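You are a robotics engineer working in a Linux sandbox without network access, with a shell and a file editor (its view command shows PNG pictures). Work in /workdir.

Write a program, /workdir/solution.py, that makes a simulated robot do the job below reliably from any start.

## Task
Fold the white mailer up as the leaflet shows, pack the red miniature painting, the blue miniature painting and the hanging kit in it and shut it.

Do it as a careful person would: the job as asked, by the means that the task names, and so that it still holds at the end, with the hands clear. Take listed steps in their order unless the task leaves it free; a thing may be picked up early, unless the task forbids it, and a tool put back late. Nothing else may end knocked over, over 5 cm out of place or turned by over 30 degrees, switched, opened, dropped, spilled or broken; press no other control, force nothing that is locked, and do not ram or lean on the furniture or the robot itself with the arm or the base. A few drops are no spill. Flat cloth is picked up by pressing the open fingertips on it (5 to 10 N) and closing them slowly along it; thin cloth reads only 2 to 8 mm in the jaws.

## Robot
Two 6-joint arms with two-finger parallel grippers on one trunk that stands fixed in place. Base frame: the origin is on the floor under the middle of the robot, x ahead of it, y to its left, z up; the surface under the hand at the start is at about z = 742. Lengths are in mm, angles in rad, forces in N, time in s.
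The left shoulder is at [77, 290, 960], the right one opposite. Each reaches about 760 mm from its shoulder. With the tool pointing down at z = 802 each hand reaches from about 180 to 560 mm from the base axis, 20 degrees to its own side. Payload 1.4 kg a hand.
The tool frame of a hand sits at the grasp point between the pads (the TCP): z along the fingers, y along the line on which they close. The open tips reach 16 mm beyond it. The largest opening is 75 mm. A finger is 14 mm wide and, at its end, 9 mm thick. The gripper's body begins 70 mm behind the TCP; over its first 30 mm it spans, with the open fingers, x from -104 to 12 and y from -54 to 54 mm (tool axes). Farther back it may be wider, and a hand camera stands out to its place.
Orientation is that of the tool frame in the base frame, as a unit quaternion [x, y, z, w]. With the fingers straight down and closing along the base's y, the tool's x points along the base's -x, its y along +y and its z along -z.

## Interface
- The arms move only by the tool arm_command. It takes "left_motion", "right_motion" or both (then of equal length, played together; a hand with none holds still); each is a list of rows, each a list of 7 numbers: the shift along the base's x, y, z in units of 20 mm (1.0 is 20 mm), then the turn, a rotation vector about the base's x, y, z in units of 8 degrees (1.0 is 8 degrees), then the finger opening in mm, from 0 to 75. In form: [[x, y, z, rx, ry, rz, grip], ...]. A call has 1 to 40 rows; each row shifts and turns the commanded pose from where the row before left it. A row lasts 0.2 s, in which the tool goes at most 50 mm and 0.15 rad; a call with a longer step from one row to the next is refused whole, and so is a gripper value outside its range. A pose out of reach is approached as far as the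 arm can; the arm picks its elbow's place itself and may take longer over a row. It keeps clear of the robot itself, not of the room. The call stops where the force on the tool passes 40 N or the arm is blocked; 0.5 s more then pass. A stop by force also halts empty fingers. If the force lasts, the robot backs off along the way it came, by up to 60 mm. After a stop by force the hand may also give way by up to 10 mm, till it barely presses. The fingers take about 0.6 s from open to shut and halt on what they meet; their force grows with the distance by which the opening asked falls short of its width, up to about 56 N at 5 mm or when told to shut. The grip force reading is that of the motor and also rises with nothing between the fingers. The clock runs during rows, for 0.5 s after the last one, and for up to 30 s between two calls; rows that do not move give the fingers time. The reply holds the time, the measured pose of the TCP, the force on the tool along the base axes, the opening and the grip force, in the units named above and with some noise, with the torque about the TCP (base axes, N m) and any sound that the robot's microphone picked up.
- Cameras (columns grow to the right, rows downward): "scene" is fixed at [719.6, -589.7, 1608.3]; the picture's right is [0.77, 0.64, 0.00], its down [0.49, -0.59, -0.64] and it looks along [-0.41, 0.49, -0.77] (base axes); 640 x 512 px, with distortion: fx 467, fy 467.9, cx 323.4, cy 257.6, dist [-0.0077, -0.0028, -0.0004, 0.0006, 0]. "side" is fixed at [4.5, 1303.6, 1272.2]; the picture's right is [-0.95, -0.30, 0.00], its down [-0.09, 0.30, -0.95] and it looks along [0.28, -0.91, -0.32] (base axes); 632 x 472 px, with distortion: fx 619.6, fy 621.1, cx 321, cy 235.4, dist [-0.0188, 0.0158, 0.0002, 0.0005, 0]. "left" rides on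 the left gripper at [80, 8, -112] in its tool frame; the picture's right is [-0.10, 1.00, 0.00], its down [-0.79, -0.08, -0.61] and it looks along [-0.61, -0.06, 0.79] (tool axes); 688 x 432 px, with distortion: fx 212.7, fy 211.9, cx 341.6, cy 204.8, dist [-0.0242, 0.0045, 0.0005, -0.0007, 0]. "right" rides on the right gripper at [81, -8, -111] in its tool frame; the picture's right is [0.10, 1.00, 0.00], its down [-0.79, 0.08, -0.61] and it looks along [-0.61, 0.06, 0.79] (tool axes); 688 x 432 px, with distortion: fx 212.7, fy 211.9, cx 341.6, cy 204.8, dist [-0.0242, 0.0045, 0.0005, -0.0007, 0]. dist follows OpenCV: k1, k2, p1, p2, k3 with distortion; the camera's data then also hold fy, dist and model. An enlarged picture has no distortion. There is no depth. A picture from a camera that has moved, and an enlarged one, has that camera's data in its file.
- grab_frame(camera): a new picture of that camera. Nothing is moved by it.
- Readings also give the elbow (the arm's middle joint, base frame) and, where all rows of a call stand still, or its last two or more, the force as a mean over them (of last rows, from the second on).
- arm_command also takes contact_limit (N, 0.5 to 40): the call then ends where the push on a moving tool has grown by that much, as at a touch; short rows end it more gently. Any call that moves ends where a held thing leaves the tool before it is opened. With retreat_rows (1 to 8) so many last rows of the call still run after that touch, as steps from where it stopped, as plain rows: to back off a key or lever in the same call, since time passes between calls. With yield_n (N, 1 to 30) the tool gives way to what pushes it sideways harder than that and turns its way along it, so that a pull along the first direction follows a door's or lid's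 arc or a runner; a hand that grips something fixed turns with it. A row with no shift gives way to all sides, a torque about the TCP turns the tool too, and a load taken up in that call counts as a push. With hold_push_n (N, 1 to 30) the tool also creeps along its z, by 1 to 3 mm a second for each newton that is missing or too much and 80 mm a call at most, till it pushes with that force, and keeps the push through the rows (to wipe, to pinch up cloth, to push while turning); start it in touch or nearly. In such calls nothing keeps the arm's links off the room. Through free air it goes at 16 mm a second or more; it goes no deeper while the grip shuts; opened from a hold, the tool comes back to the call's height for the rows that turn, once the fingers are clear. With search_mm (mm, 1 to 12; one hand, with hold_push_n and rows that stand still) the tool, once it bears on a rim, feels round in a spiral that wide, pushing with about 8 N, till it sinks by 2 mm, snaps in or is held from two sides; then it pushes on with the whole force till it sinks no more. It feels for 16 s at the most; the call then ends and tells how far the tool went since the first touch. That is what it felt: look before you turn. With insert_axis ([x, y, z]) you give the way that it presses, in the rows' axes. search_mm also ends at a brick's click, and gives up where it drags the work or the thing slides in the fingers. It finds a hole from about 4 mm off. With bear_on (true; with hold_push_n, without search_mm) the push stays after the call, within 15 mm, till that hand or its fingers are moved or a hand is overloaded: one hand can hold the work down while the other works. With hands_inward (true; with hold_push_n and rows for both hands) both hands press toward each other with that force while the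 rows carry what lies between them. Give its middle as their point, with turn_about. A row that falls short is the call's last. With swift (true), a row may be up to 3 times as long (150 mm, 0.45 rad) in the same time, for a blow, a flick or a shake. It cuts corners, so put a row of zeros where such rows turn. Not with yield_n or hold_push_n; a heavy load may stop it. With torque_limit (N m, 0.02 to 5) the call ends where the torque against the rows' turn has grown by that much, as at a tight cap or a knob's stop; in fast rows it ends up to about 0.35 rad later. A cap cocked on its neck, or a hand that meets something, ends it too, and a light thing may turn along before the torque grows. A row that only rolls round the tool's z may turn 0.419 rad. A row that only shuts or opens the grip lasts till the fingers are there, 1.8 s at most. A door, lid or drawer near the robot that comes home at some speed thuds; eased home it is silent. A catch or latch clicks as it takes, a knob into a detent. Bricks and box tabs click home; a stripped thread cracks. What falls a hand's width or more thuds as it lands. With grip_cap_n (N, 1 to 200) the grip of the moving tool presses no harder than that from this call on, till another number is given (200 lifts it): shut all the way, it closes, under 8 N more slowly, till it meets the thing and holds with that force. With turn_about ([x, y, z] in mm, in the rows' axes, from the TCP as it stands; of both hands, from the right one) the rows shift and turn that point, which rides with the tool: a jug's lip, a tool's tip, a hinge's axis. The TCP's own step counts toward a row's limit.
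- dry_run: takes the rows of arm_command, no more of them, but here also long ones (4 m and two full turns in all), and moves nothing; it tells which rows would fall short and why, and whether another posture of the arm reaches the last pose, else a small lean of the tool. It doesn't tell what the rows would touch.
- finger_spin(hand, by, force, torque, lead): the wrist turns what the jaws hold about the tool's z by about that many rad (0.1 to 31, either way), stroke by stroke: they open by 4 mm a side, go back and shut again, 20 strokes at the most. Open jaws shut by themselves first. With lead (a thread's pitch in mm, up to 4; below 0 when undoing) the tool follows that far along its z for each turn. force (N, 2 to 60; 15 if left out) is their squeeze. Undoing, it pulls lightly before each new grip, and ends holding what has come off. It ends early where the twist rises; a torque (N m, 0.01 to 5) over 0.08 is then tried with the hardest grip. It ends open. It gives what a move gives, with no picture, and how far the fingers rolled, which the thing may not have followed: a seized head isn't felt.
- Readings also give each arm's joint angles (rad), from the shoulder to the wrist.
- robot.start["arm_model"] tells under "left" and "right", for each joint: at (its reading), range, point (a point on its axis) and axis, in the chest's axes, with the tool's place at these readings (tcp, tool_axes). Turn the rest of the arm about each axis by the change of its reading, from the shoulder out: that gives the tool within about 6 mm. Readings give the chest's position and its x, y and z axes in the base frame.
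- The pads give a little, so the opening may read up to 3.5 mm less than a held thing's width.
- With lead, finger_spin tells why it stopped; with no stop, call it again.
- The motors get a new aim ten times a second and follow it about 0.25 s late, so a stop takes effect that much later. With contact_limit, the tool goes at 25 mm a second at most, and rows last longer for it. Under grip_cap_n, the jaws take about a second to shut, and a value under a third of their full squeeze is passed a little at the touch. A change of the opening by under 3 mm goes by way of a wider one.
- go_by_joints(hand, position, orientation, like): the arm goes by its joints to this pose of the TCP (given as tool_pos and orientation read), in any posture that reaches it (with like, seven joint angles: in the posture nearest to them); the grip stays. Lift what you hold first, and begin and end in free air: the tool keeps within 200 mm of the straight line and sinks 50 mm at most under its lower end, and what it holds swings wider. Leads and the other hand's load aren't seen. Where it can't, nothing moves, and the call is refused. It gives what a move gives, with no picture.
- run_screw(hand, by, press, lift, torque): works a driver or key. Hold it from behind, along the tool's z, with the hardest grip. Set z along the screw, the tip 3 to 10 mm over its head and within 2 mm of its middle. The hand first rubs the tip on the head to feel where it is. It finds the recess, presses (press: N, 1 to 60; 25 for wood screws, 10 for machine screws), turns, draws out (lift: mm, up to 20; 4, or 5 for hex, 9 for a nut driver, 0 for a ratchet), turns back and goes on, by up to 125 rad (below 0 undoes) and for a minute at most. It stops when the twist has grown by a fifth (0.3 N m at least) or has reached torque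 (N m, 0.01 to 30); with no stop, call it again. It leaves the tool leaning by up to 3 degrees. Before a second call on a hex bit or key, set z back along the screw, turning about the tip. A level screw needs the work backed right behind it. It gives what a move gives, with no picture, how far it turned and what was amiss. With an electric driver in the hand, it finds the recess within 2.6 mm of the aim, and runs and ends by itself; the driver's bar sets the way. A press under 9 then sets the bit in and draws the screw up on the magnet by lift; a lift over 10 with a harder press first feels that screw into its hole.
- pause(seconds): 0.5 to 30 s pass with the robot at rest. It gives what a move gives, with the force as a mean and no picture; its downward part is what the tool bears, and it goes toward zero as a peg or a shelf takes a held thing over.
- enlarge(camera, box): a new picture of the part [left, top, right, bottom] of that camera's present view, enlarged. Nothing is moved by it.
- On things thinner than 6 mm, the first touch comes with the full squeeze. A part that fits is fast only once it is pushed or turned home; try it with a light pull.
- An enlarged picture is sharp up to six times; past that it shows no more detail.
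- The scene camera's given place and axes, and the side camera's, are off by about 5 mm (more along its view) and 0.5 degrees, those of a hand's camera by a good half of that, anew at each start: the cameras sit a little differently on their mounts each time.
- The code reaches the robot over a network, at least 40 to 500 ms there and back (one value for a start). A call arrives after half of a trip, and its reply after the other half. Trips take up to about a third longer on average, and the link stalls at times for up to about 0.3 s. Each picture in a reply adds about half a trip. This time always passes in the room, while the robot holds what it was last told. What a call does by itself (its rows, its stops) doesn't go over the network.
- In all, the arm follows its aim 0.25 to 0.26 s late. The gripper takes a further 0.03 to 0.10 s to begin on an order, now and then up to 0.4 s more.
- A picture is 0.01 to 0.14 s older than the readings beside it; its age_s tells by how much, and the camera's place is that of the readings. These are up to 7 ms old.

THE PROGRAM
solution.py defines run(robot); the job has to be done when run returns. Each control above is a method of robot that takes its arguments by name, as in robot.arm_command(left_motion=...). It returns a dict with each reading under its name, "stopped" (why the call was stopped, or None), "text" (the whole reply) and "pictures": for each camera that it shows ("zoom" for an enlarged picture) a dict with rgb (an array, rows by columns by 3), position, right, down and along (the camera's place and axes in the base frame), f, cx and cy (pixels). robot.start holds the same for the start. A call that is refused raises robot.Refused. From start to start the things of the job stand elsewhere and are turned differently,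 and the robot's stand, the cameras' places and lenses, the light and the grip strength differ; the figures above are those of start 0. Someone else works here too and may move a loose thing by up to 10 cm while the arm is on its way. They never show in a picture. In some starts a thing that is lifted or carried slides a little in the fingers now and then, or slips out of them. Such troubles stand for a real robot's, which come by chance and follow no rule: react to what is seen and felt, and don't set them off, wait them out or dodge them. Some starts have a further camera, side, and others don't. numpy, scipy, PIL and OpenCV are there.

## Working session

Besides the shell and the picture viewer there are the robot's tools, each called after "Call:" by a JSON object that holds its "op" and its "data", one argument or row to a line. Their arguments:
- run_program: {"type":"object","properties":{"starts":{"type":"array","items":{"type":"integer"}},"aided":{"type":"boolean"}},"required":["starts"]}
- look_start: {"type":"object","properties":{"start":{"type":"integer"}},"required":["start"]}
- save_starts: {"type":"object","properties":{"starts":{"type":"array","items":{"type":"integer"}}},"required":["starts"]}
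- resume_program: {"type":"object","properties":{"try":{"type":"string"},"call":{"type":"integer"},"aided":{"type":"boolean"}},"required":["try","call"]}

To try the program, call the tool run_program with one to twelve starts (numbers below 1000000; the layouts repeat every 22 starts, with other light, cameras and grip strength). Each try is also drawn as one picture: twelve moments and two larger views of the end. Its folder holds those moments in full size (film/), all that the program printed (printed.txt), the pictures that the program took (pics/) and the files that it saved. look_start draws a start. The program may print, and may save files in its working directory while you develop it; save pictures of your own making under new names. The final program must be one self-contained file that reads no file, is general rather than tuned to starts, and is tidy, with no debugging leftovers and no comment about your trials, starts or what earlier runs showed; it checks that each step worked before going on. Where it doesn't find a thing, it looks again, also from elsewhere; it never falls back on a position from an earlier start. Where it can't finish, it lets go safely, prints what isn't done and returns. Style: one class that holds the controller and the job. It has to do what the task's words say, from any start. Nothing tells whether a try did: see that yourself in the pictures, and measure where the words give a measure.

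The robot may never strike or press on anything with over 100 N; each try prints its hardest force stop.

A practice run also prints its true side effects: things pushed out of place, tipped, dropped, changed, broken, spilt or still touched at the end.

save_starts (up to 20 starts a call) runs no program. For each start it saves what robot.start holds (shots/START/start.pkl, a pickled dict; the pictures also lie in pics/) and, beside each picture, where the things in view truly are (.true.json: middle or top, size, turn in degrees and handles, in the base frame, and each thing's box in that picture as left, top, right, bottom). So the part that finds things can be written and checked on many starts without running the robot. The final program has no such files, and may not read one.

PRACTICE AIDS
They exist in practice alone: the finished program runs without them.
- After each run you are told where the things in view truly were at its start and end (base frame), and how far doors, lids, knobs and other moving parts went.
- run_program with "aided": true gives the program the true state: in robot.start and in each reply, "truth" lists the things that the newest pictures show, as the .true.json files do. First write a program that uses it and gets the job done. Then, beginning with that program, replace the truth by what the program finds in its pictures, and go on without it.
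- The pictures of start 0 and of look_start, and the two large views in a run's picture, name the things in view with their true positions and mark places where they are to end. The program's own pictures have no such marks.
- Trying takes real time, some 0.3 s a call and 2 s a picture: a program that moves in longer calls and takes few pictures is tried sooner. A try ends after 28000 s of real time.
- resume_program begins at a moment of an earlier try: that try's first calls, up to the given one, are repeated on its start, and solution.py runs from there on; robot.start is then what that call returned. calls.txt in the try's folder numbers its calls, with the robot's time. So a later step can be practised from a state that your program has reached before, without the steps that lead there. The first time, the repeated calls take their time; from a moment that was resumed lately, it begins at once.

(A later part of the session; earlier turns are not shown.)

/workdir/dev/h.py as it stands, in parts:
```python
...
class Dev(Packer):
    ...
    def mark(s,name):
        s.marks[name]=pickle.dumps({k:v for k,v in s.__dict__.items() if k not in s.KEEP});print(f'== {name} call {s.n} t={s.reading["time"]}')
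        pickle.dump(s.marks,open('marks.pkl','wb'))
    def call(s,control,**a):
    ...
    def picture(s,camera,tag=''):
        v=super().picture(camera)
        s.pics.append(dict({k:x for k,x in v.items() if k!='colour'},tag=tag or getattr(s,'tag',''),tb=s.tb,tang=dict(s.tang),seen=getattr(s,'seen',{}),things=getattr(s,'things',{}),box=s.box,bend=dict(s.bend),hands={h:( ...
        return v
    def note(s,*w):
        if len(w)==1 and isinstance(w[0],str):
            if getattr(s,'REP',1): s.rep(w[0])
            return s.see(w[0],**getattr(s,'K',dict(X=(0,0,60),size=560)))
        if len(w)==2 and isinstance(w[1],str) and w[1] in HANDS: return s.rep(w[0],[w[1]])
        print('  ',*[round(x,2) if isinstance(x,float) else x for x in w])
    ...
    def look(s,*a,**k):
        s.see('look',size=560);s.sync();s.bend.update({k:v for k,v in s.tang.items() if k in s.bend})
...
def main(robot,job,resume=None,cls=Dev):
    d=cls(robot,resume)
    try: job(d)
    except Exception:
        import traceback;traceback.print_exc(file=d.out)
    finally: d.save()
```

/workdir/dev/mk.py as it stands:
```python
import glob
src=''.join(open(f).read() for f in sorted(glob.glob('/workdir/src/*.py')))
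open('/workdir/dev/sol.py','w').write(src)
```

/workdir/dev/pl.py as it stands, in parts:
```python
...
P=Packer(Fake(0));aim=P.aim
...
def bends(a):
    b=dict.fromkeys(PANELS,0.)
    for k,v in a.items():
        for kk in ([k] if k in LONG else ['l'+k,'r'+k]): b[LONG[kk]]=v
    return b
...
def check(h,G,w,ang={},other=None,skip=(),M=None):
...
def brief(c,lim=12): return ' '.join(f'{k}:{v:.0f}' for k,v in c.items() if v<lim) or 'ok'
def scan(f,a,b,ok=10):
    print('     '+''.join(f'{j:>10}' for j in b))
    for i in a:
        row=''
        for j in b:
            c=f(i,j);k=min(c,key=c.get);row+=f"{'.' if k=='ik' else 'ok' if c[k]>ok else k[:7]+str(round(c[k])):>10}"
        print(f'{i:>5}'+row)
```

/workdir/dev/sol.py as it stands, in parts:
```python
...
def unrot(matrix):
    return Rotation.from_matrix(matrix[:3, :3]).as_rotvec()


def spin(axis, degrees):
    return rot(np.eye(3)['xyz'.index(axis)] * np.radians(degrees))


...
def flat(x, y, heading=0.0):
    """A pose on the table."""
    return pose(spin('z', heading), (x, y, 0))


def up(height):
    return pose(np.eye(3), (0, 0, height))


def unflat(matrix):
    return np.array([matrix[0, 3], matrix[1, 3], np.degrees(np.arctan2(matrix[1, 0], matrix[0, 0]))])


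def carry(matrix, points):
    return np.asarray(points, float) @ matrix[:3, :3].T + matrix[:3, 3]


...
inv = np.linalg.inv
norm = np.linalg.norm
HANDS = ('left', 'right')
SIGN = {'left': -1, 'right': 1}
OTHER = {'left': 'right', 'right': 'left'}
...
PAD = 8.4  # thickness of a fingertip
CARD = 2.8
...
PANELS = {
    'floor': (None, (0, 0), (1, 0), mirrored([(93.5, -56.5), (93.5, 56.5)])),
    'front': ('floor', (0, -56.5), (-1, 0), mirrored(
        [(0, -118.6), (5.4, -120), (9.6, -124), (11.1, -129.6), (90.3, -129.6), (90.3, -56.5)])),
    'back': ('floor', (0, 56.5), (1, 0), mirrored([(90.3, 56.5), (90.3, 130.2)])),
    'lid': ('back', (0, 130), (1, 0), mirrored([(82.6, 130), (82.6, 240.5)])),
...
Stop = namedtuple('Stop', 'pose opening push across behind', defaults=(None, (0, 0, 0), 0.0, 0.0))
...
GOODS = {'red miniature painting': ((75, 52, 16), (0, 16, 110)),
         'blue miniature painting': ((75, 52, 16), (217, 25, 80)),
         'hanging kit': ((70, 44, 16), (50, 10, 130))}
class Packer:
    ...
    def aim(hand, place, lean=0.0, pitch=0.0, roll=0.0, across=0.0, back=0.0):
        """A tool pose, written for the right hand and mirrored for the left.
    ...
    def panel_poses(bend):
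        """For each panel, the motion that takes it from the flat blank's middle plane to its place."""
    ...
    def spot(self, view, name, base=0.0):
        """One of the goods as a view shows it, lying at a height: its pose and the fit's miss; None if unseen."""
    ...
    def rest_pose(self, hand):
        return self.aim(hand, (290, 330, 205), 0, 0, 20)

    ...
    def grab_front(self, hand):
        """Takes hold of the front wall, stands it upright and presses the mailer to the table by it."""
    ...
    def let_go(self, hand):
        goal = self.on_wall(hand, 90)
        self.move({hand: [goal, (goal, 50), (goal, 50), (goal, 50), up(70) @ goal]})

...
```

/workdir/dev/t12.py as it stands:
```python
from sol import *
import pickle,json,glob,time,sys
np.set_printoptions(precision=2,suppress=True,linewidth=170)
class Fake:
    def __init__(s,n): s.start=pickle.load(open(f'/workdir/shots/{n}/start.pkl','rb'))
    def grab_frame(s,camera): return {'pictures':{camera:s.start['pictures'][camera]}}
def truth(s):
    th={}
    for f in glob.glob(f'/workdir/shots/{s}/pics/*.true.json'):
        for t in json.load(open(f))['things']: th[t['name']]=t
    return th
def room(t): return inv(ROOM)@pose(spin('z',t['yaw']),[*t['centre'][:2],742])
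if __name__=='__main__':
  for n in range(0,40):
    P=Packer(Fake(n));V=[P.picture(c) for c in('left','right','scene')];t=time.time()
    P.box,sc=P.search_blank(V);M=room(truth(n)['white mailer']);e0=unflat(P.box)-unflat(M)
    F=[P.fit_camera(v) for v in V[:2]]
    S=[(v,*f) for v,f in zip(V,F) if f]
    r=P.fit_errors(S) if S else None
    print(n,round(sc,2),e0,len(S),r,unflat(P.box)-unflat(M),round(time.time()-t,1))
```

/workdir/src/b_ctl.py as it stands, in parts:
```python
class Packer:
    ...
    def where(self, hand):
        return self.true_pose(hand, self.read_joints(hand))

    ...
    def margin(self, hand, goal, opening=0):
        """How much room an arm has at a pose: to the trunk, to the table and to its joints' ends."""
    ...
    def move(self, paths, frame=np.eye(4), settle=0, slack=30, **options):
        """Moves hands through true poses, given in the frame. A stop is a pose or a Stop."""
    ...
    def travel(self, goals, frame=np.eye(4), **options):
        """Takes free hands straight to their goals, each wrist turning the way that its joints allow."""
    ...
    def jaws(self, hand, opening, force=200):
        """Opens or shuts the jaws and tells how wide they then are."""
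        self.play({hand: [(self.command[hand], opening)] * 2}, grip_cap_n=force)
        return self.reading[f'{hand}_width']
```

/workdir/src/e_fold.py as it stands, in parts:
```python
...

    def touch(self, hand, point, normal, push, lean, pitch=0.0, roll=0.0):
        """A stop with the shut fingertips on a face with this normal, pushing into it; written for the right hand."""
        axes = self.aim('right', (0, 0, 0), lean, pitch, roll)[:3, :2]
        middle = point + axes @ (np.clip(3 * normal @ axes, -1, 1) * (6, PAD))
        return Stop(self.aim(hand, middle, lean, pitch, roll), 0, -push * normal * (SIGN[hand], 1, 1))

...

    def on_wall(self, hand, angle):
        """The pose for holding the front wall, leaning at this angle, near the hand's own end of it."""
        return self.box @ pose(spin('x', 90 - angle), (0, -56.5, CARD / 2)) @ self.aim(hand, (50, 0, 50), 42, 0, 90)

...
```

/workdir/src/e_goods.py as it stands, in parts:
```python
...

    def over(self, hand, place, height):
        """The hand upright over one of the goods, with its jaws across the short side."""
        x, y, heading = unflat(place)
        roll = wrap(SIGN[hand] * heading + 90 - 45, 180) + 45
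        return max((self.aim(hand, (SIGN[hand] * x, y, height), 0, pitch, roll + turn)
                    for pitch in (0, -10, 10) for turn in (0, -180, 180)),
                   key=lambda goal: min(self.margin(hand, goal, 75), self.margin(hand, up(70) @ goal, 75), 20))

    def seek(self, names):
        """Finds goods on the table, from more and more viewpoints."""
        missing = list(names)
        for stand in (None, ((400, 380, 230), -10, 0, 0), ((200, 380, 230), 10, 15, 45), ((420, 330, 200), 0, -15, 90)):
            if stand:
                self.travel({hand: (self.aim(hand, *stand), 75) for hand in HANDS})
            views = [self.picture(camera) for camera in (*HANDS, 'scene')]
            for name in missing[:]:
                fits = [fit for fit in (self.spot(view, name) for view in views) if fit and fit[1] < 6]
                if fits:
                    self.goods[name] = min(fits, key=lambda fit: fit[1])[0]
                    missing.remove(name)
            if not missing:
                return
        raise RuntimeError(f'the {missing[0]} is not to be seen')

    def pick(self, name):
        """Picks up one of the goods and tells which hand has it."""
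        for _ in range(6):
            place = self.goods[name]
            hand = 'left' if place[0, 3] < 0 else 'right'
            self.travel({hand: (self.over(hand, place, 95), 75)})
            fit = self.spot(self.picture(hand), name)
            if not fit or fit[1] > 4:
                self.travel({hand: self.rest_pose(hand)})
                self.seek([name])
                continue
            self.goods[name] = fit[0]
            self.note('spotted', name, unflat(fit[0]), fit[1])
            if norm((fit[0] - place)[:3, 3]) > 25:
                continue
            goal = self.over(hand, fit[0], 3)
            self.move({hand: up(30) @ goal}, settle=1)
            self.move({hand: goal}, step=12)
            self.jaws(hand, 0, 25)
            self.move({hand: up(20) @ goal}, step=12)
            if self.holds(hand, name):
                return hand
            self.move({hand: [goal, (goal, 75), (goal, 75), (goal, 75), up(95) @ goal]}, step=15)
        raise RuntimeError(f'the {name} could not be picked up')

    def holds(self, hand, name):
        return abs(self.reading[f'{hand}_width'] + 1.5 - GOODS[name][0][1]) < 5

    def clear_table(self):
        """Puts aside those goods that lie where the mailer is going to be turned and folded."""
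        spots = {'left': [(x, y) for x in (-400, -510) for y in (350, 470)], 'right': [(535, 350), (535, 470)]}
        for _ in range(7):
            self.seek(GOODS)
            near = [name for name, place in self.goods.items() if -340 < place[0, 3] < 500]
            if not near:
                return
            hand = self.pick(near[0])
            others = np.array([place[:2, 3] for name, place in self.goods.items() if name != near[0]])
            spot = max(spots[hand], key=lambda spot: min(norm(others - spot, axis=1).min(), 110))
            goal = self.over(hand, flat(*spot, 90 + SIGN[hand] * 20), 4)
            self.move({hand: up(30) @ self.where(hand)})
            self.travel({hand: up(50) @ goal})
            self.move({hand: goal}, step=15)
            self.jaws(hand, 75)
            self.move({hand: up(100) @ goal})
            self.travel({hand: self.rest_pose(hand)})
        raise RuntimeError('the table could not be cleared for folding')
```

```bash
cd /workdir; python3 - <<'E'
p='src/e_fold.py';s=open(p).read()
a=s.index('    def touch');b=s.index('    def on_wall')
s=s[:a]+'''    def touch(self, hand, point, normal, push, lean, pitch=0.0, roll=0.0, opening=0.0, finger=0):
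        """A stop with fingertips on a face with this normal, pushing into it; written for the right hand.

        It is both fingertips, shut, or one of them (finger 1: the outer or far one, -1: the other).
        """
        axes, across = self.aim('right', (0, 0, 0), lean, pitch, roll)[:3, :2], finger * (opening + PAD) / 2
        middle = point + axes @ (np.clip(3 * normal @ axes, -1, 1) * (6, PAD / 2 if finger else PAD))
        return Stop(self.aim(hand, middle, lean, pitch, roll, across), opening, -push * normal * (SIGN[hand], 1, 1), across)

    def on_panel(self, hand, name, bend, x, y, off, push, *stance):
        """A stop on a panel's outer face, at a point of the flat blank; written for the right hand."""
        bend = {**self.bend, **{key.replace(hand, 'right'): self.bend[key] for key in PANELS if hand in key}, **bend}
        motion = self.panel_poses(bend)[name]
        return self.touch(hand, carry(motion, (x, y, -CARD / 2 - off)), -motion[:3, 2], push, *stance)

'''+s[b:]
open(p,'w').write(s)
open('src/f_lid.py','w').write('''

    # ------------------------------------------------------------ shutting

    def astride(self, hand, name, bend, x, y, lean):
        """The pose with an upright panel between the jaws and the fingertips at a point of the flat blank."""
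        motion = self.panel_poses({**self.bend, **bend})[name]
        return motion @ pose(spin('x', -90), (0, y, 0)) @ self.aim(hand, (x, 0, 0), lean, 0, 90)

    def fold_wing(self, hand):
        """Swings the wing round with the near finger of the open jaws, then squeezes it against the lid."""
        def at(angle, force, off=0, x=131):
            return self.on_panel(hand, 'right wing', {'right wing': angle}, x, 192, off, force, 56, 0, 90, 75, -1)

        def around(x, y, opening):
            return flat(0, y) @ self.astride(hand, 'lid', {}, x, 192, 56), opening

        self.travel({hand: at(0, 0, 16, 190)}, self.box)
        self.move({hand: at(0, 0, 16)}, self.box, settle=1)
        self.move({hand: [at(*stop) for stop in ((0, 0), (20, 3), (45, 2.2), (75, 2.7), (105, 3.4), (135, 4))]},
                  self.box, step=12)
        self.note('wing swept')
        self.move({hand: [around(46, 0, opening) for opening in (60, 40, 20)]}, self.box, step=8)
        width = self.jaws(hand, 0, 15)
        self.note('wing over')
        self.move({hand: [around(46, 0, 75)] * 4 + [around(46, -25, 75), around(80, -25, 75), around(170, -25, 75)]},
                  self.box, grip_cap_n=200)
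        self.note('wing set')

    def crease_flap(self, hand):
        """Breaks the flap's crease by turning it in the jaws."""
        def at(angle, depth=42):
            return self.astride(hand, 'flap', {'flap': angle}, 25, 307 - depth, 15)

        self.travel({hand: (at(0, -25), 60)}, self.box)
        self.move({hand: at(0)}, self.box, settle=1)
        self.jaws(hand, 0, 20)
        self.move({hand: [at(angle) for angle in (20, 40, 62)]}, self.box, turn=.1)
        self.note('flap over')
        self.move({hand: [at(30), (at(30), 60), at(30), at(30), at(30, -25)]}, self.box, grip_cap_n=200)
        self.note('flap set')

    def shut(self):
        """The left jaws take the lid and its flap down by their corner; the right fingers back the mailer."""
        def on_flap(lid, flap, force, pitch, opening, off=0):
            return self.on_panel('left', 'flap', {'back': 88, 'lid': lid, 'flap': flap}, -25, 285, off, force,
                                 20, pitch, 90, opening, -1)

        def on_lid(lid, force, pitch, opening):
            return self.on_panel('left', 'lid', {'back': 88, 'lid': lid}, -25, 195, 0, force, 20, pitch, 90, opening, 1)

        def backing(x, off, force=0):
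            return self.touch('right', np.array([x, 58.5 + off, 14]), np.array([0, 1, 0]), force, 58)

        self.travel({'right': backing(130, 20), 'left': on_flap(0, 20, 0, -5, 75, 20)._replace(
            pose=up(40) @ on_flap(0, 20, 0, -5, 75, 20).pose)}, self.box)
        self.move({'right': backing(10, 14), 'left': on_flap(0, 20, 0, -5, 75, 20)}, self.box)
        self.move({'right': backing(10, 1)}, self.box, step=6, settle=1)
        self.note('backed')
        for stop in ((0, 25, 0, -5, 75), (3, 50, 3, -10, 75), (7, 80, 4.3, -18, 75), (14, 100, 5.5, -22, 70), (27, 108, 5, -11, 53),
                     (42, 114, 4, 7, 49), (56, 118, 4, 23, 46), (63, 118, 4, 30, 46)):
            self.move({'left': on_flap(*stop)}, self.box, step=10, turn=.08)
            self.note(f'lid {stop[0]}')
        for stop in ((66, 3, 16, 62), (78, 4, 6, 75), (92, 8, 4, 75)):
            self.move({'left': on_lid(*stop)}, self.box, step=10, turn=.08)
            self.note(f'lid {stop[0]}')
        self.call('pause', seconds=5)
        self.move({'right': [backing(10, 15), backing(130, 25)],
                   'left': [on_lid(92, 0, 4, 75), up(60) @ on_lid(92, 0, 4, 75).pose]}, self.box, step=15)
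        self.note('shut')
''')
p='src/e_goods.py';s=open(p).read()
a=s.index('    def over');b=s.index('    def seek')
s=s[:a]+'''    def grasp(self, hand, turn, lean):
        """The tool's pose in the frame of one of the goods, with the jaws across its short side."""
        return flat(0, 0, turn) @ self.aim(hand, (0, 0, 3 + lean / 12), lean, 0, 90)

    def best_grasp(self, hand, places, leans):
        """The grasp that leaves the arm most room at these places; of equal ones, that with the first lean."""
        grasps = [self.grasp(hand, turn, lean) for lean in leans for turn in (0, 180)]
        return max(grasps, key=lambda grasp: min(15, *(self.margin(hand, up(height) @ place @ grasp, 75)
                                                       for place in places for height in (0, 90))))

'''+s[b:]
a=s.index('    def pick');b=s.index('    def holds')
s=s[:a]+'''    def pick(self, name, leans):
        """Picks up one of the goods; tells which hand has it, and the tool's pose in its frame."""
        for _ in range(6):
            place = self.goods[name]
            hand = 'left' if place[0, 3] < self.box[0, 3] else 'right'
            self.travel({hand: (up(90) @ place @ self.best_grasp(hand, [place], leans), 75)})
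            fit = self.spot(self.picture(hand), name)
            if not fit or fit[1] > 4:
                self.travel({hand: self.rest_pose(hand)})
                self.seek([name])
                continue
            self.goods[name] = fit[0]
            self.note('spotted', name, unflat(fit[0]), fit[1])
            grasp = self.best_grasp(hand, [fit[0]], leans)
            goal = fit[0] @ grasp
            if norm((fit[0] - place)[:3, 3]) > 25 or norm(unrot(inv(goal) @ self.where(hand))) > 0.6:
                continue
            self.move({hand: up(30) @ goal}, settle=1)
            self.move({hand: goal}, step=12)
            self.jaws(hand, 0, 25)
            self.move({hand: up(20) @ goal}, step=12)
            if self.holds(hand, name):
                return hand, grasp
            self.move({hand: [goal, (goal, 75), (goal, 75), (goal, 75), up(95) @ goal]}, step=15)
        raise RuntimeError(f'the {name} could not be picked up')

'''+s[b:]
s=s.replace("hand = self.pick(near[0])","hand, grasp = self.pick(near[0], (0, 12, -12))")
s=s.replace("goal = self.over(hand, flat(*spot, 90 + SIGN[hand] * 20), 4)","goal = max((up(1) @ flat(*spot, turn - SIGN[hand] * 70) @ grasp for turn in (0, 180)),\n                       key=lambda goal: self.margin(hand, goal, 75))")
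s+='''

    def pack(self, name, layer):
        """Lays one of the goods on the pile in the middle of the mailer."""
        hand, grasp = self.pick(name, (18, 12, 24))
        goal = max((flat(SIGN[hand] * 4, 3, turn) @ grasp for turn in (0, 180)), key=lambda goal: SIGN[hand] * goal[0, 0])
        self.travel({hand: pose(np.eye(3), (SIGN[hand] * 230, -10, 25)) @ goal}, self.box)
        self.move({hand: [pose(np.eye(3), (SIGN[hand] * x, y, 92)) @ goal for x, y in ((180, -10), (0, 0))]}, self.box, settle=1)
        self.note('above')
        goal = up(CARD + 16 * layer) @ goal
        self.move({hand: [up(10) @ goal, up(-1) @ goal]}, self.box, step=12)
        self.note('laid')
        self.jaws(hand, self.reading[f'{hand}_width'] + 9)
        self.move({hand: [up(92 - 16 * layer) @ goal]}, self.box, step=20)
        self.move({hand: [pose(np.eye(3), (SIGN[hand] * 200, -10, 100 - 16 * layer)) @ goal]}, self.box, step=40)
        self.note('packed')
'''
open(p,'w').write(s)
E
cd dev; python3 mk.py; cat > t27.py <<'E'
from pl import *
import h
P.box=flat(0,395);base=dict(F=90,B=86,o=90,t=90,i=90,fe=90,be=90)
P.bend=bends(base)
def hold(hand): return (inv(P.box)@P.on_wall(hand,90),3)
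for hand in HANDS:
    k=hand[0]
    for layer in range(3):
      for lean in (12,18,24):
        g=up(2.8+16*layer)@flat(SIGN[hand]*4,3)@P.grasp(hand,0,lean)
        print(hand,layer,lean,brief(check(hand,g,60,base,M=P.box),8),'|',brief(check(hand,up(92-16*layer)@g,60,base,M=P.box),8),SIGN[hand]*g[0,0].round(1))
    for a in (0,45,75,105,135):
        s=P.on_panel(hand,'right wing',{'right wing':a},131,192,0,0,56,0,90,75,-1)
        print(hand,a,brief(check(hand,s.pose,75,{**base,k+'w':a},hold(OTHER[hand]),M=P.box),30))
    for w,y,a in ((60,0,140),(6,0,172),(75,-25,120)):
        print(hand,w,brief(check(hand,flat(0,y)@P.astride(hand,'lid',{},46,192,56),w,{**base,k+'w':a},hold(OTHER[hand]),M=P.box),30))
base['w']=96
for a in (0,30,62):
    print('flap',a,brief(check('left',P.astride('left','flap',{'flap':a},25,265,15),3,{**base,'T':a},hold('right'),M=P.box),40))
bk=P.touch('right',np.array([10,59.5,14]),np.array([0,1,0]),0,58).pose
print('back',brief(check('right',bk,0,{**base,'B':88},M=P.box),30))
for lid,flap,f,pitch,w in ((0, 25, 0, -5, 75), (3, 50, 3, -10, 75), (7, 80, 4.3, -18, 75), (14, 100, 5.5, -22, 70), (27, 108, 5, -11, 53),(42, 114, 4, 7, 49), (56, 118, 4, 23, 46), (63, 118, 4, 30, 46)):
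    s=P.on_panel('left','flap',{'back':88,'lid':lid,'flap':flap},-25,285,0,0,20,pitch,90,w,-1)
    print(lid,flap,brief(check('left',s.pose,w,{**base,'B':88,'L':lid,'T':flap},(bk,0),M=P.box),40))
for lid,f,pitch,w in ((66, 3, 16, 62), (78, 4, 6, 75), (92, 8, 4, 75)):
    s=P.on_panel('left','lid',{'back':88,'lid':lid},-25,195,0,0,20,pitch,90,w,1)
    print(lid,brief(check('left',s.pose,w,{**base,'B':88,'L':lid,'T':100},(bk,0),M=P.box),40))
E
python3 t27.py
```

```text
left 0 12 F/fin:7 B/fin:6 L/bod:3 T/wri:2 rw/bod:7 | ok 1.0
left 0 18 F/fin:7 B/fin:6 L/bod:3 T/wri:1 | ok 1.0
left 0 24 F/fin:7 B/fin:6 L/bod:3 T/wri:1 | ok 0.9
left 1 12 L/bod:5 T/wri:3 rw/bod:8 | ok 1.0
left 1 18 L/bod:4 T/wri:2 | ok 1.0
left 1 24 L/bod:4 T/wri:2 | ok 0.9
left 2 12 L/bod:6 T/wri:4 | ok 1.0
left 2 18 L/bod:5 T/wri:4 | ok 1.0
left 2 24 L/bod:5 T/wri:3 | ok 0.9
left 0 lw/fin:-1
left 45 lw/fin:0
left 75 lw/fin:-0
left 105 L/fin:24 T/fin:21 lw/fin:-0
left 135 T/bod:7 lw/fin:0
left 60 L/bod:27 T/bod:5 lw/fin:-1
left 6 L/fin:2 T/fin:2 lw/fin:-1
left 75 L/fin:11 T/bod:2 lw/fin:6
right 0 12 F/fin:7 B/fin:6 L/wri:-8 T/wri:-13 lw/bod:7 | ok 1.0
right 0 18 F/fin:7 B/fin:6 L/wri:-6 T/wri:-13 | ok 1.0
right 0 24 F/fin:7 B/fin:6 L/wri:-5 T/wri:-14 | ok 0.9
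right 1 12 L/wri:4 T/wri:-12 lw/bod:8 | ok 1.0
right 1 18 L/bod:4 T/wri:-12 | ok 1.0
right 1 24 L/bod:4 T/wri:-13 | ok 0.9
right 2 12 L/bod:6 T/wri:-11 | ok 1.0
right 2 18 L/bod:5 T/wri:-11 | ok 1.0
right 2 24 L/bod:5 T/wri:-12 | ok 0.9
right 0 rw/fin:-1
right 45 rw/fin:0
right 75 rw/fin:-0
right 105 L/fin:24 T/fin:21 rw/fin:-0
right 135 T/bod:7 rw/fin:0
right 60 L/bod:27 T/bod:5 rw/fin:-1
right 6 L/fin:2 T/fin:2 rw/fin:-1
right 75 L/fin:11 T/bod:2 rw/fin:6
flap 0 ik:-1
flap 30 L/fin:22 T/fin:0 oth:22
flap 62 L/fin:22 T/fin:0 oth:-11
back table:14 F/cam:29 B/bod:-4 L/bod:-3 rfe/cam:23 rbe/bod:-5 ro/bod:-4 rt/bod:-3 ri/bod:-1 rw/bod:-4
0 25 ik:-1
3 50 ik:-1
7 80 ik:-1
14 100 ik:-1
27 108 lim:22 L/fin:-1 T/fin:-0 rw/fin:35 oth:22
42 114 L/fin:-1 T/fin:-0 oth:30
56 118 F/fin:18 L/fin:-1 T/fin:-0 rw/fin:39 oth:39
63 118 F/fin:8 L/fin:-1 T/fin:-0 rw/fin:38
66 F/fin:13 L/fin:-0 T/fin:6 rw/fin:40 oth:34
78 F/fin:23 L/fin:-0 T/fin:27 oth:35
92 F/fin:26 L/fin:-0 T/fin:31 oth:37
```

```bash
cd /workdir/dev; cat > t27.py <<'E'
from pl import *
import h
base=dict(F=90,B=86,o=90,t=90,i=90,fe=90,be=90)
P.bend=bends(base)
def hold(hand): return (inv(P.box)@P.on_wall(hand,90),3)
P.box=flat(0,390)
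for hand in HANDS:
    for layer in range(3):
        g=pose(spin('x',7),(SIGN[hand]*4,11,6+16*layer))@P.grasp(hand,0,18)
        print(hand,layer,brief(check(hand,g,60,base,M=P.box),12),'|',brief(check(hand,up(92-16*layer)@g,60,base,M=P.box),12))
base['w']=96
for cy in (390,350):
  P.box=flat(0,cy);print('cy',cy)
  for x,lean in ((45,15),(45,30),(55,40)):
    print(x,lean,[brief(check('left',P.astride('left','flap',{'flap':a},x,y,lean),w,{**base,'T':a},hold('right'),M=P.box,skip=('T',)),30) for a,y,w in ((0,332,60),(0,265,3),(62,265,3))])
  bk=P.touch('right',np.array([15,59.5,14]),np.array([0,1,0]),0,58,-10).pose
  print('back',brief(check('right',bk,0,{**base,'B':88},M=P.box),20))
  for lean in (20,35):
    for lid,flap,f,pitch,w in ((0, 25, 0, -5, 75), (3, 50, 3, -5, 75), (7, 80, 4.3, -12, 75), (14, 100, 5.5, -15, 70), (27, 108, 5, -11, 53),(42, 114, 4, 7, 49), (63, 118, 4, 30, 46)):
      s=P.on_panel('left','flap',{'back':88,'lid':lid,'flap':flap},-5,285,0,0,lean,pitch,90,w,-1)
      print(lean,lid,flap,brief(check('left',s.pose,w,{**base,'B':88,'L':lid,'T':flap},(bk,0),M=P.box),30))
E
python3 t27.py
```

```text
left 0 F/fin:6 B/fin:7 L/bod:7 | ok
left 1 F/fin:10 B/fin:8 L/bod:8 | ok
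left 2 B/fin:9 L/bod:9 | ok
right 0 F/fin:6 B/fin:7 L/bod:7 T/wri:5 | ok
right 1 F/fin:10 B/fin:8 L/bod:8 T/wri:6 | ok
right 2 B/fin:9 L/bod:9 T/wri:7 | ok
cy 390
45 15 ['ik:-1', 'ik:-1', 'L/fin:22 oth:1']
45 30 ['ik:-1', 'lim:23 L/fin:20', 'L/fin:20 oth:29']
55 40 ['ik:-1', 'L/fin:19', 'L/fin:19 lw/fin:23']
back table:3 B/fin:1 L/bod:7 rbe/bod:8 ro/bod:9 rt/bod:14 ri/bod:13 rw/bod:8
20 0 25 ik:-1
20 3 50 ik:-1
20 7 80 ik:-1
20 14 100 ik:-1
20 27 108 L/fin:-1 T/fin:-0
20 42 114 L/fin:-1 T/fin:-0
20 63 118 F/fin:10 L/fin:-1 T/fin:-0
35 0 25 ik:-1
35 3 50 lim:20 T/fin:-0
35 7 80 lim:18 L/fin:30 T/fin:-0
35 14 100 L/fin:18 T/fin:0
35 27 108 L/fin:-1 T/fin:-0
35 42 114 L/fin:-1 T/fin:-0
35 63 118 F/fin:10 L/fin:-1 T/fin:-0
cy 350
45 15 ['ik:-1', 'lim:1 L/fin:22', 'L/fin:22 oth:1']
45 30 ['ik:-1', 'L/fin:20', 'L/fin:20 oth:29']
55 40 ['lim:24', 'L/fin:19', 'L/fin:19 lw/fin:23']
back table:3 B/fin:1 L/bod:7 rbe/bod:8 ro/bod:9 rt/bod:14 ri/bod:13 rw/bod:8
20 0 25 ik:-1
20 3 50 ik:-1
20 7 80 ik:-1
20 14 100 lim:11 L/fin:17 T/fin:-0
20 27 108 L/fin:-1 T/fin:-0
20 42 114 L/fin:-1 T/fin:-0
20 63 118 F/fin:10 L/fin:-1 T/fin:-0
35 0 25 lim:27 T/fin:-0
35 3 50 T/fin:-0
35 7 80 L/fin:30 T/fin:-0
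35 14 100 L/fin:18 T/fin:0
35 27 108 L/fin:-1 T/fin:-0
35 42 114 L/fin:-1 T/fin:-0
35 63 118 F/fin:10 L/fin:-1 T/fin:-0
```

```bash
cd /workdir; python3 - <<'E'
p='src/e_goods.py';s=open(p).read()
s=s.replace("goal = max((flat(SIGN[hand] * 4, 3, turn) @ grasp for turn in (0, 180)), key=lambda goal: SIGN[hand] * goal[0, 0])",
"goal = max((pose(spin('x', 7) @ spin('z', turn), (SIGN[hand] * 4, 11, 3)) @ grasp for turn in (0, 180)),\n                   key=lambda goal: SIGN[hand] * goal[0, 0])")
s=s.replace("up(-1) @ goal]}, self.box, step=12)","up(-2) @ goal]}, self.box, step=12)")
open(p,'w').write(s)
p='src/f_lid.py';s=open(p).read()
s=s.replace("x, 192, off, force, 56, 0, 90, 75, -1)","x, 186, off, force, 58, 0, 90, 75, -1)").replace("{}, x, 192, 56), opening","{}, x, 186, 58), opening")
s=s.replace('''        def at(angle, depth=42):
            return self.astride(hand, 'flap', {'flap': angle}, 25, 307 - depth, 15)

        self.travel({hand: (at(0, -25), 60)}, self.box)
''','''        def at(angle, back=0):
            return self.astride(hand, 'flap', {'flap': angle}, 48, 268, 42) @ up(-back)

        self.travel({hand: (at(0, 70), 60)}, self.box)
''').replace("at(30), at(30), at(30, -25)]","at(30), at(30), at(30, 70)]")
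s=s.replace("-25, 285, off, force,\n                                 20,","-10, 285, off, force,\n                                 35,").replace("-25, 195, 0, force, 20,","-10, 195, 0, force, 35,")
s=s.replace("np.array([x, 58.5 + off, 14]), np.array([0, 1, 0]), force, 58)","np.array([x, 58.5 + off, 22]), np.array([0, 1, 0]), force, 58, -10)")
s=s.replace("(3, 50, 3, -10, 75), (7, 80, 4.3, -18, 75), (14, 100, 5.5, -22, 70)","(3, 50, 3, -5, 75), (7, 80, 4.3, -12, 75), (14, 100, 5.5, -15, 70)")
s=s.replace("def on_flap(lid, flap, force, pitch, opening, off=0):","def on_flap(lid, flap, force, pitch, opening, off=0, x=-10):").replace("-10, 285, off","x, 285, off")
s=s.replace("""        self.travel({'right': backing(130, 20), 'left': on_flap(0, 20, 0, -5, 75, 20)._replace(
            pose=up(40) @ on_flap(0, 20, 0, -5, 75, 20).pose)}, self.box)
""","""        self.travel({'right': backing(130, 20), 'left': on_flap(0, 10, 0, -5, 75, 20, 110)}, self.box)
""")
s+='''
    def slide(self, hand, goal):
        """Takes the mailer, held by its front wall, to another place."""
        self.move({hand: [up(2) @ self.on_wall(hand, 90)]})
        self.box = goal
        self.move({hand: [up(2) @ self.on_wall(hand, 90)] * 2 + [Stop(self.on_wall(hand, 90), None, (0, 0, -8))]}, step=15)
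'''
open(p,'w').write(s)
E
cat > solution.py <<'E'
import sys; sys.path.insert(0,'/workdir/dev')
from h import *
def run(robot): main(robot,job,('075_start16','left end'))
def job(d):
    d.K=dict(X=(0,0,90),size=450);d.cams=['scene'];d.REP=1
    if not hasattr(d,'DRY'):
        d.seek(GOODS)
        for layer,name in enumerate(GOODS):
            d.pack(name,layer);print({k:(v['centre'],v['yaw'],v['tilt']) for k,v in d.things.items() if k in GOODS})
            d.travel({hand: (d.rest_pose(hand), 75) for hand in HANDS})
    d.look();d.mark('packed')
    d.grab_front('left');d.slide('left',flat(0,350));d.note('slid')
    d.fold_wing('right');d.let_go('left');d.travel({hand: (d.rest_pose(hand), 75) for hand in HANDS})
    d.look();d.mark('right wing')
    d.grab_front('right');d.fold_wing('left');d.mark('left wing');d.crease_flap('left');d.let_go('right')
    d.travel({hand: (d.rest_pose(hand), 75) for hand in HANDS})
    d.look();d.mark('creased')
    d.shut()
    d.travel({hand: (d.rest_pose(hand), 75) for hand in HANDS})
    d.look();d.mark('shut')
E
cd dev; python3 mk.py; python3 dry.py 2>&1| tail -12
```

```text
  File "/workdir/dev/dry.py", line 44, in main
    job(d);print('dry ok, seconds',round(d.T))
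    ~~~^^^
  File "/workdir/solution.py", line 18, in job
    d.shut()
    ~~~~~~^^
  File "/workdir/dev/sol.py", line 1154, in shut
    self.move({'right': backing(10, 14), 'left': on_flap(0, 20, 0, -5, 75, 20)}, self.box)
    ~~~~~~~~~^^^^^^^^^^^^^^^^^^^^^^^^^^^^^^^^^^^^^^^^^^^^^^^^^^^^^^^^^^^^^^^^^^^^^^^^^^^^^
  File "/workdir/dev/sol.py", line 343, in move
    raise RuntimeError(f'a place is out of reach of the {hand} hand')
RuntimeError: a place is out of reach of the left hand
```

```bash
cd /workdir/dev; python3 dry.py 2>&1| grep DRY; cat > t27.py <<'E'
from pl import *
import h
base=dict(F=90,B=86,o=90,t=90,i=90,fe=90,be=90,w=96)
P.bend=bends(base)
for cy in (350,335):
  P.box=flat(0,cy);print('cy',cy)
  scan(lambda lean,pitch:check('left',P.on_panel('left','flap',{'back':88,'lid':0,'flap':20},-10,285,20,0,lean,pitch,90,75,-1).pose,75,{**base,'B':88,'T':20},M=P.box),(25,35,45,55),(-10,-5,0,5,10))
E
python3 t27.py
```

```text
cy 350
            -10        -5         0         5        10
   25         .         .         .     lim10        ok
   35         .         .        ok        ok        ok
   45         .        ok        ok        ok        ok
   55        ok        ok        ok        ok        ok
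cy 335
            -10        -5         0         5        10
   25         .         .         .        ok        ok
   35         .        ok        ok        ok        ok
   45        ok        ok        ok        ok        ok
   55        ok        ok        ok        ok        ok
```

```bash
cd /workdir; python3 - <<'E'
p='src/f_lid.py';s=open(p).read()
s=s.replace("off, force,\n                                 35,","off, force,\n                                 np.interp(lid, (0, 50), (48, 35)),")
open(p,'w').write(s)
E
cd dev; python3 mk.py; python3 dry.py 2>&1| tail -5
```

```text
  DRY ['job:18', 'shut:1159'] {'arms': (0, '3/3')}
  DRY ['job:18', 'shut:1159'] {'arms': (0, '2/2')}
dry ok, seconds 110
```

Call:
{"op": "resume_program", "data": {
  "try": "075_start16",
  "call": 320,
  "aided": true
}}

```text
start 16: the program ran to its end; ended at 896 s after 150 calls; force stops 0; side effects: none; picture: runs/076_start16/film.png
truly, at the start (base frame, mm): white mailer middle [402.0, -49.0, 743.0], turned -135.0 degrees; red miniature painting middle [449.0, 318.0, 750.0], turned -33.0 degrees; white mailer inside top [405.0, -52.0, 745.0], turned -135.0 degrees; blue miniature painting middle [315.0, 251.0, 750.0], turned 2.0 degrees; hanging kit middle [384.0, -348.0, 750.0], turned 81.0 degrees; white mailer right outer wall middle [310.0, -140.0, 743.0], turned to -0.0 degrees (shut 90.0, open 0.0); white mailer right wall top middle [281.0, -168.0, 743.0], turned to 0.0 degrees (shut 90.0, open 0.0); white mailer right front ear middle [256.0, -64.0, 743.0], turned to -0.0 degrees (shut 90.0, open 0.0); white mailer right inner wall middle [253.0, -195.0, 743.0], turned to 0.0 degrees (shut 90.0, open 0.0); white mailer right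 back ear middle [384.0, -195.0, 743.0], turned to 0.0 degrees (shut 90.0, open 0.0); white mailer left front ear middle [420.0, 97.0, 743.0], turned to -0.0 degrees (shut 90.0, open 0.0); white mailer front wall middle [337.0, 17.0, 743.0], turned to 0.0 degrees (shut 90.0, open 0.0); white mailer back wall middle [468.0, -115.0, 743.0], turned to -0.0 degrees (shut 90.0, open 0.0); white mailer left wall top middle [523.0, 70.0, 743.0], turned to 0.0 degrees (shut 90.0, open 0.0); white mailer right lid wing middle [453.0, -256.0, 743.0], turned to 0.0 degrees (shut 90.0, open 0.0); white mailer left outer wall middle [495.0, 42.0, 743.0], turned to -0.0 degrees (shut 90.0, open 0.0)
truly, at the end (base frame, mm): white mailer middle [307.0, -16.0, 743.0], turned -104.0 degrees; red miniature painting middle [317.0, -16.0, 753.0], turned -105.0 degrees; white mailer inside top [311.0, -16.0, 745.0], turned -104.0 degrees; blue miniature painting middle [315.0, -16.0, 769.0], turned -106.0 degrees; hanging kit middle [316.0, -22.0, 785.0], turned 75.0 degrees; white mailer right wall top middle [285.0, -103.0, 816.0], turned to 91.4 degrees (shut 90.0, open 0.0); white mailer right lid wing middle [283.0, -91.0, 824.0], turned to 95.9 degrees (shut 90.0, open 0.0); white mailer left wall top middle [329.0, 72.0, 816.0], turned to 91.6 degrees (shut 90.0, open 0.0); white mailer left lid wing middle [322.0, 66.0, 824.0], turned to 89.1 degrees (shut 90.0, open 0.0); white mailer right back ear middle [315.0, -110.0, 778.0], turned to 89.5 degrees (shut 90.0, open 0.0); white mailer right outer wall middle [285.0, -106.0, 780.0], turned to 89.6 degrees (shut 90.0, open 0.0); white mailer right inner wall middle [286.0, -99.0, 780.0], turned to 88.1 degrees (shut 90.0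, open 0.0); white mailer left outer wall middle [329.0, 75.0, 780.0], turned to 89.6 degrees (shut 90.0, open 0.0); white mailer left front ear middle [298.0, 79.0, 779.0], turned to 89.5 degrees (shut 90.0, open 0.0); white mailer left inner wall middle [328.0, 68.0, 780.0], turned to 87.9 degrees (shut 90.0, open 0.0); white mailer left back ear middle [358.0, 65.0, 778.0], turned to 89.5 degrees (shut 90.0, open 0.0)
truly, parts that move: white mailer right outer wall turns from 90 (shut) to 0 (open) degrees: -0 at the start, -0 to 90 on the way, 89.6 at the end; white mailer right wall top turns from 90 (shut) to 0 (open) degrees: 0 at the start, 0 to 97.7 on the way, 91.4 at the end; white mailer right front ear turns from 90 (shut) to 0 (open) degrees: -0 at the start, -0 to 89.6 on the way, 89.5 at the end; white mailer right inner wall turns from 90 (shut) to 0 (open) degrees: 0 at the start, 0 to 111.2 on the way, 88.1 at the end; white mailer right back ear turns from 90 (shut) to 0 (open) degrees: 0 at the start, 0 to 89.6 on the way, 89.5 at the end; white mailer left front ear turns from 90 (shut) to 0 (open) degrees: -0 at the start, -5.8 to 172 on the way, 89.5 at the end; white mailer front wall turns from 90 (shut) to 0 (open) degrees: 0 at the start, 0 to 90.5 on the way, 90.2 at the end; white mailer back wall turns from 90 (shut) to 0 (open) degrees: -0 at the start, -0 to 91.1 on the way, 91 at the end
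```

```bash
cd /workdir; ./w n all 7 260 | sed -E 's/ (ro|rt|ri|rfe|rbe|lo|lt|li|lfe|lbe)=[0-9]+//g'
```

```text
/workdir/runs/076_start16
resumed left end 320 [np.float64(0.4), np.float64(0.5)]
 spotted red miniature painting [-400.7 349.3 70.2] 1.07
 #4 above F=90 B=85 | dM [-0. 1. 1.] 
 #5 laid F=90 B=85 | dM [-0. 1. 1.] 
 #6 packed F=90 B=85 rw=1 | dM [-1. -1. 1.] 
{'red miniature painting': ([416.0, -23.0, 753.0], -92.0, 0), 'blue miniature painting': ([478.0, 397.0, 750.0], -20.0, 0), 'hanging kit': ([351.0, -540.0, 750.0], 19.0, 0)}
 spotted blue miniature painting [-401.4 469.3 70.5] 1.1
 #8 above F=90 B=85 | dM [-1. -1. 1.] 
 #9 laid F=90 B=85 | dM [-1. -1. 1.] 
 #10 packed F=90 B=85 rw=1 | dM [ 0. -1. 1.] 
{'red miniature painting': ([416.0, -23.0, 753.0], -93.0, 0), 'blue miniature painting': ([414.0, -23.0, 769.0], -93.0, 0), 'hanging kit': ([351.0, -540.0, 750.0], 19.0, 0)}
 spotted hanging kit [535.2 347.7 109.3] 0.59
 spotted hanging kit [606. 303.9 108.3] 0.43
 #17 above F=90 B=85 rw=1 | dM [ 0. -1. 1.] 
 #18 laid F=90 B=85 | dM [ 0. -1. 1.] 
 #19 packed F=90 B=85 rw=1 | dM [-1. 1. 1.] 
{'red miniature painting': ([418.0, -23.0, 753.0], -92.0, 0), 'blue miniature painting': ([416.0, -23.0, 769.0], -93.0, 0), 'hanging kit': ([417.0, -28.0, 785.0], 88.0, 0)}
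 #20 look rw=1 | dM [-1. 1. 1.] 
== packed call 389 t=758.0
 #21 slid F=90 B=85 | dM [-2.6 2.2 -0.2] 
 #22 wing swept F=90 rw=154 L=-4 | dM [-2.6 2.2 -0.2] 
 #23 wing over F=90 rw=172 L=1 | dM [-2.6 2.2 -0.2] 
 #24 wing set F=90 B=85 rw=96 | dM [-2.6 2.2 -0.2] 
 #25 look rw=96 | dM [-2.6 2.2 0.8] 
== right wing call 411 t=798.3
 #26 wing swept F=90 rw=96 L=-4 lw=149 | dM [ 1. -0. -1.] 
 #27 wing over F=90 B=84 T=1 lw=172 | dM [ 1. -0. -1.] 
 #28 wing set F=90 B=84 rw=96 lw=85 | dM [ 1. -0. -1.] 
== left wing call 427 t=827.8
 #29 flap over F=90 B=84 rw=96 L=2 T=58 lw=85 | dM [ 1. -0. -1.] 
 #30 flap set F=90 B=84 rw=96 L=1 T=28 lw=85 | dM [ 1. -0. -1.] 
 #31 look rw=96 lw=85 | dM [ 1. -0. -1.] 
== creased call 438 t=849.8
 #32 backed F=90 B=84 rw=96 L=1 T=28 | dM [ 0. -1. -0.] 
 #33 lid 0 F=90 B=84 rw=96 L=3 T=28 | dM [ 0. -1. -0.] 
 #34 lid 3 F=90 B=88 rw=96 L=9 T=40 | dM [ 0. -1. -0.] 
 #35 lid 7 F=90 B=88 rw=96 L=14 T=61 lw=85 | dM [ 0. -1. -0.] 
 #36 lid 14 F=90 B=91 rw=96 L=22 T=62 lw=85 | dM [ 0. -1. -0.] 
 #37 lid 27 F=90 B=91 rw=96 L=44 T=47 lw=88 | dM [ 2. 2. -0.] 
 #38 lid 42 F=90 B=91 rw=96 L=62 T=34 lw=89 | dM [2. 4. 1.] 
 #39 lid 56 F=90 B=91 rw=96 L=75 T=33 lw=89 | dM [4. 8. 3.] 
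 #40 lid 63 F=90 B=91 rw=96 L=79 T=33 lw=89 | dM [4. 9. 3.] 
 #41 lid 66 F=90 B=91 rw=96 L=85 T=33 lw=89 | dM [ 10. -34. -9.] 
 #42 lid 78 F=90 B=91 rw=96 L=87 T=32 lw=89 | dM [ 9. -55. -15.] 
 #43 lid 92 F=90 B=91 rw=96 L=87 T=24 lw=89 | dM [ 9. -55. -15.] 
 #44 shut F=90 B=91 rw=96 L=58 T=25 lw=89 | dM [ 13. -51. -14.] 
 #45 look rw=96 lw=89 | dM [ 13. -51. -14.] 
== shut call 470 t=894.9
```

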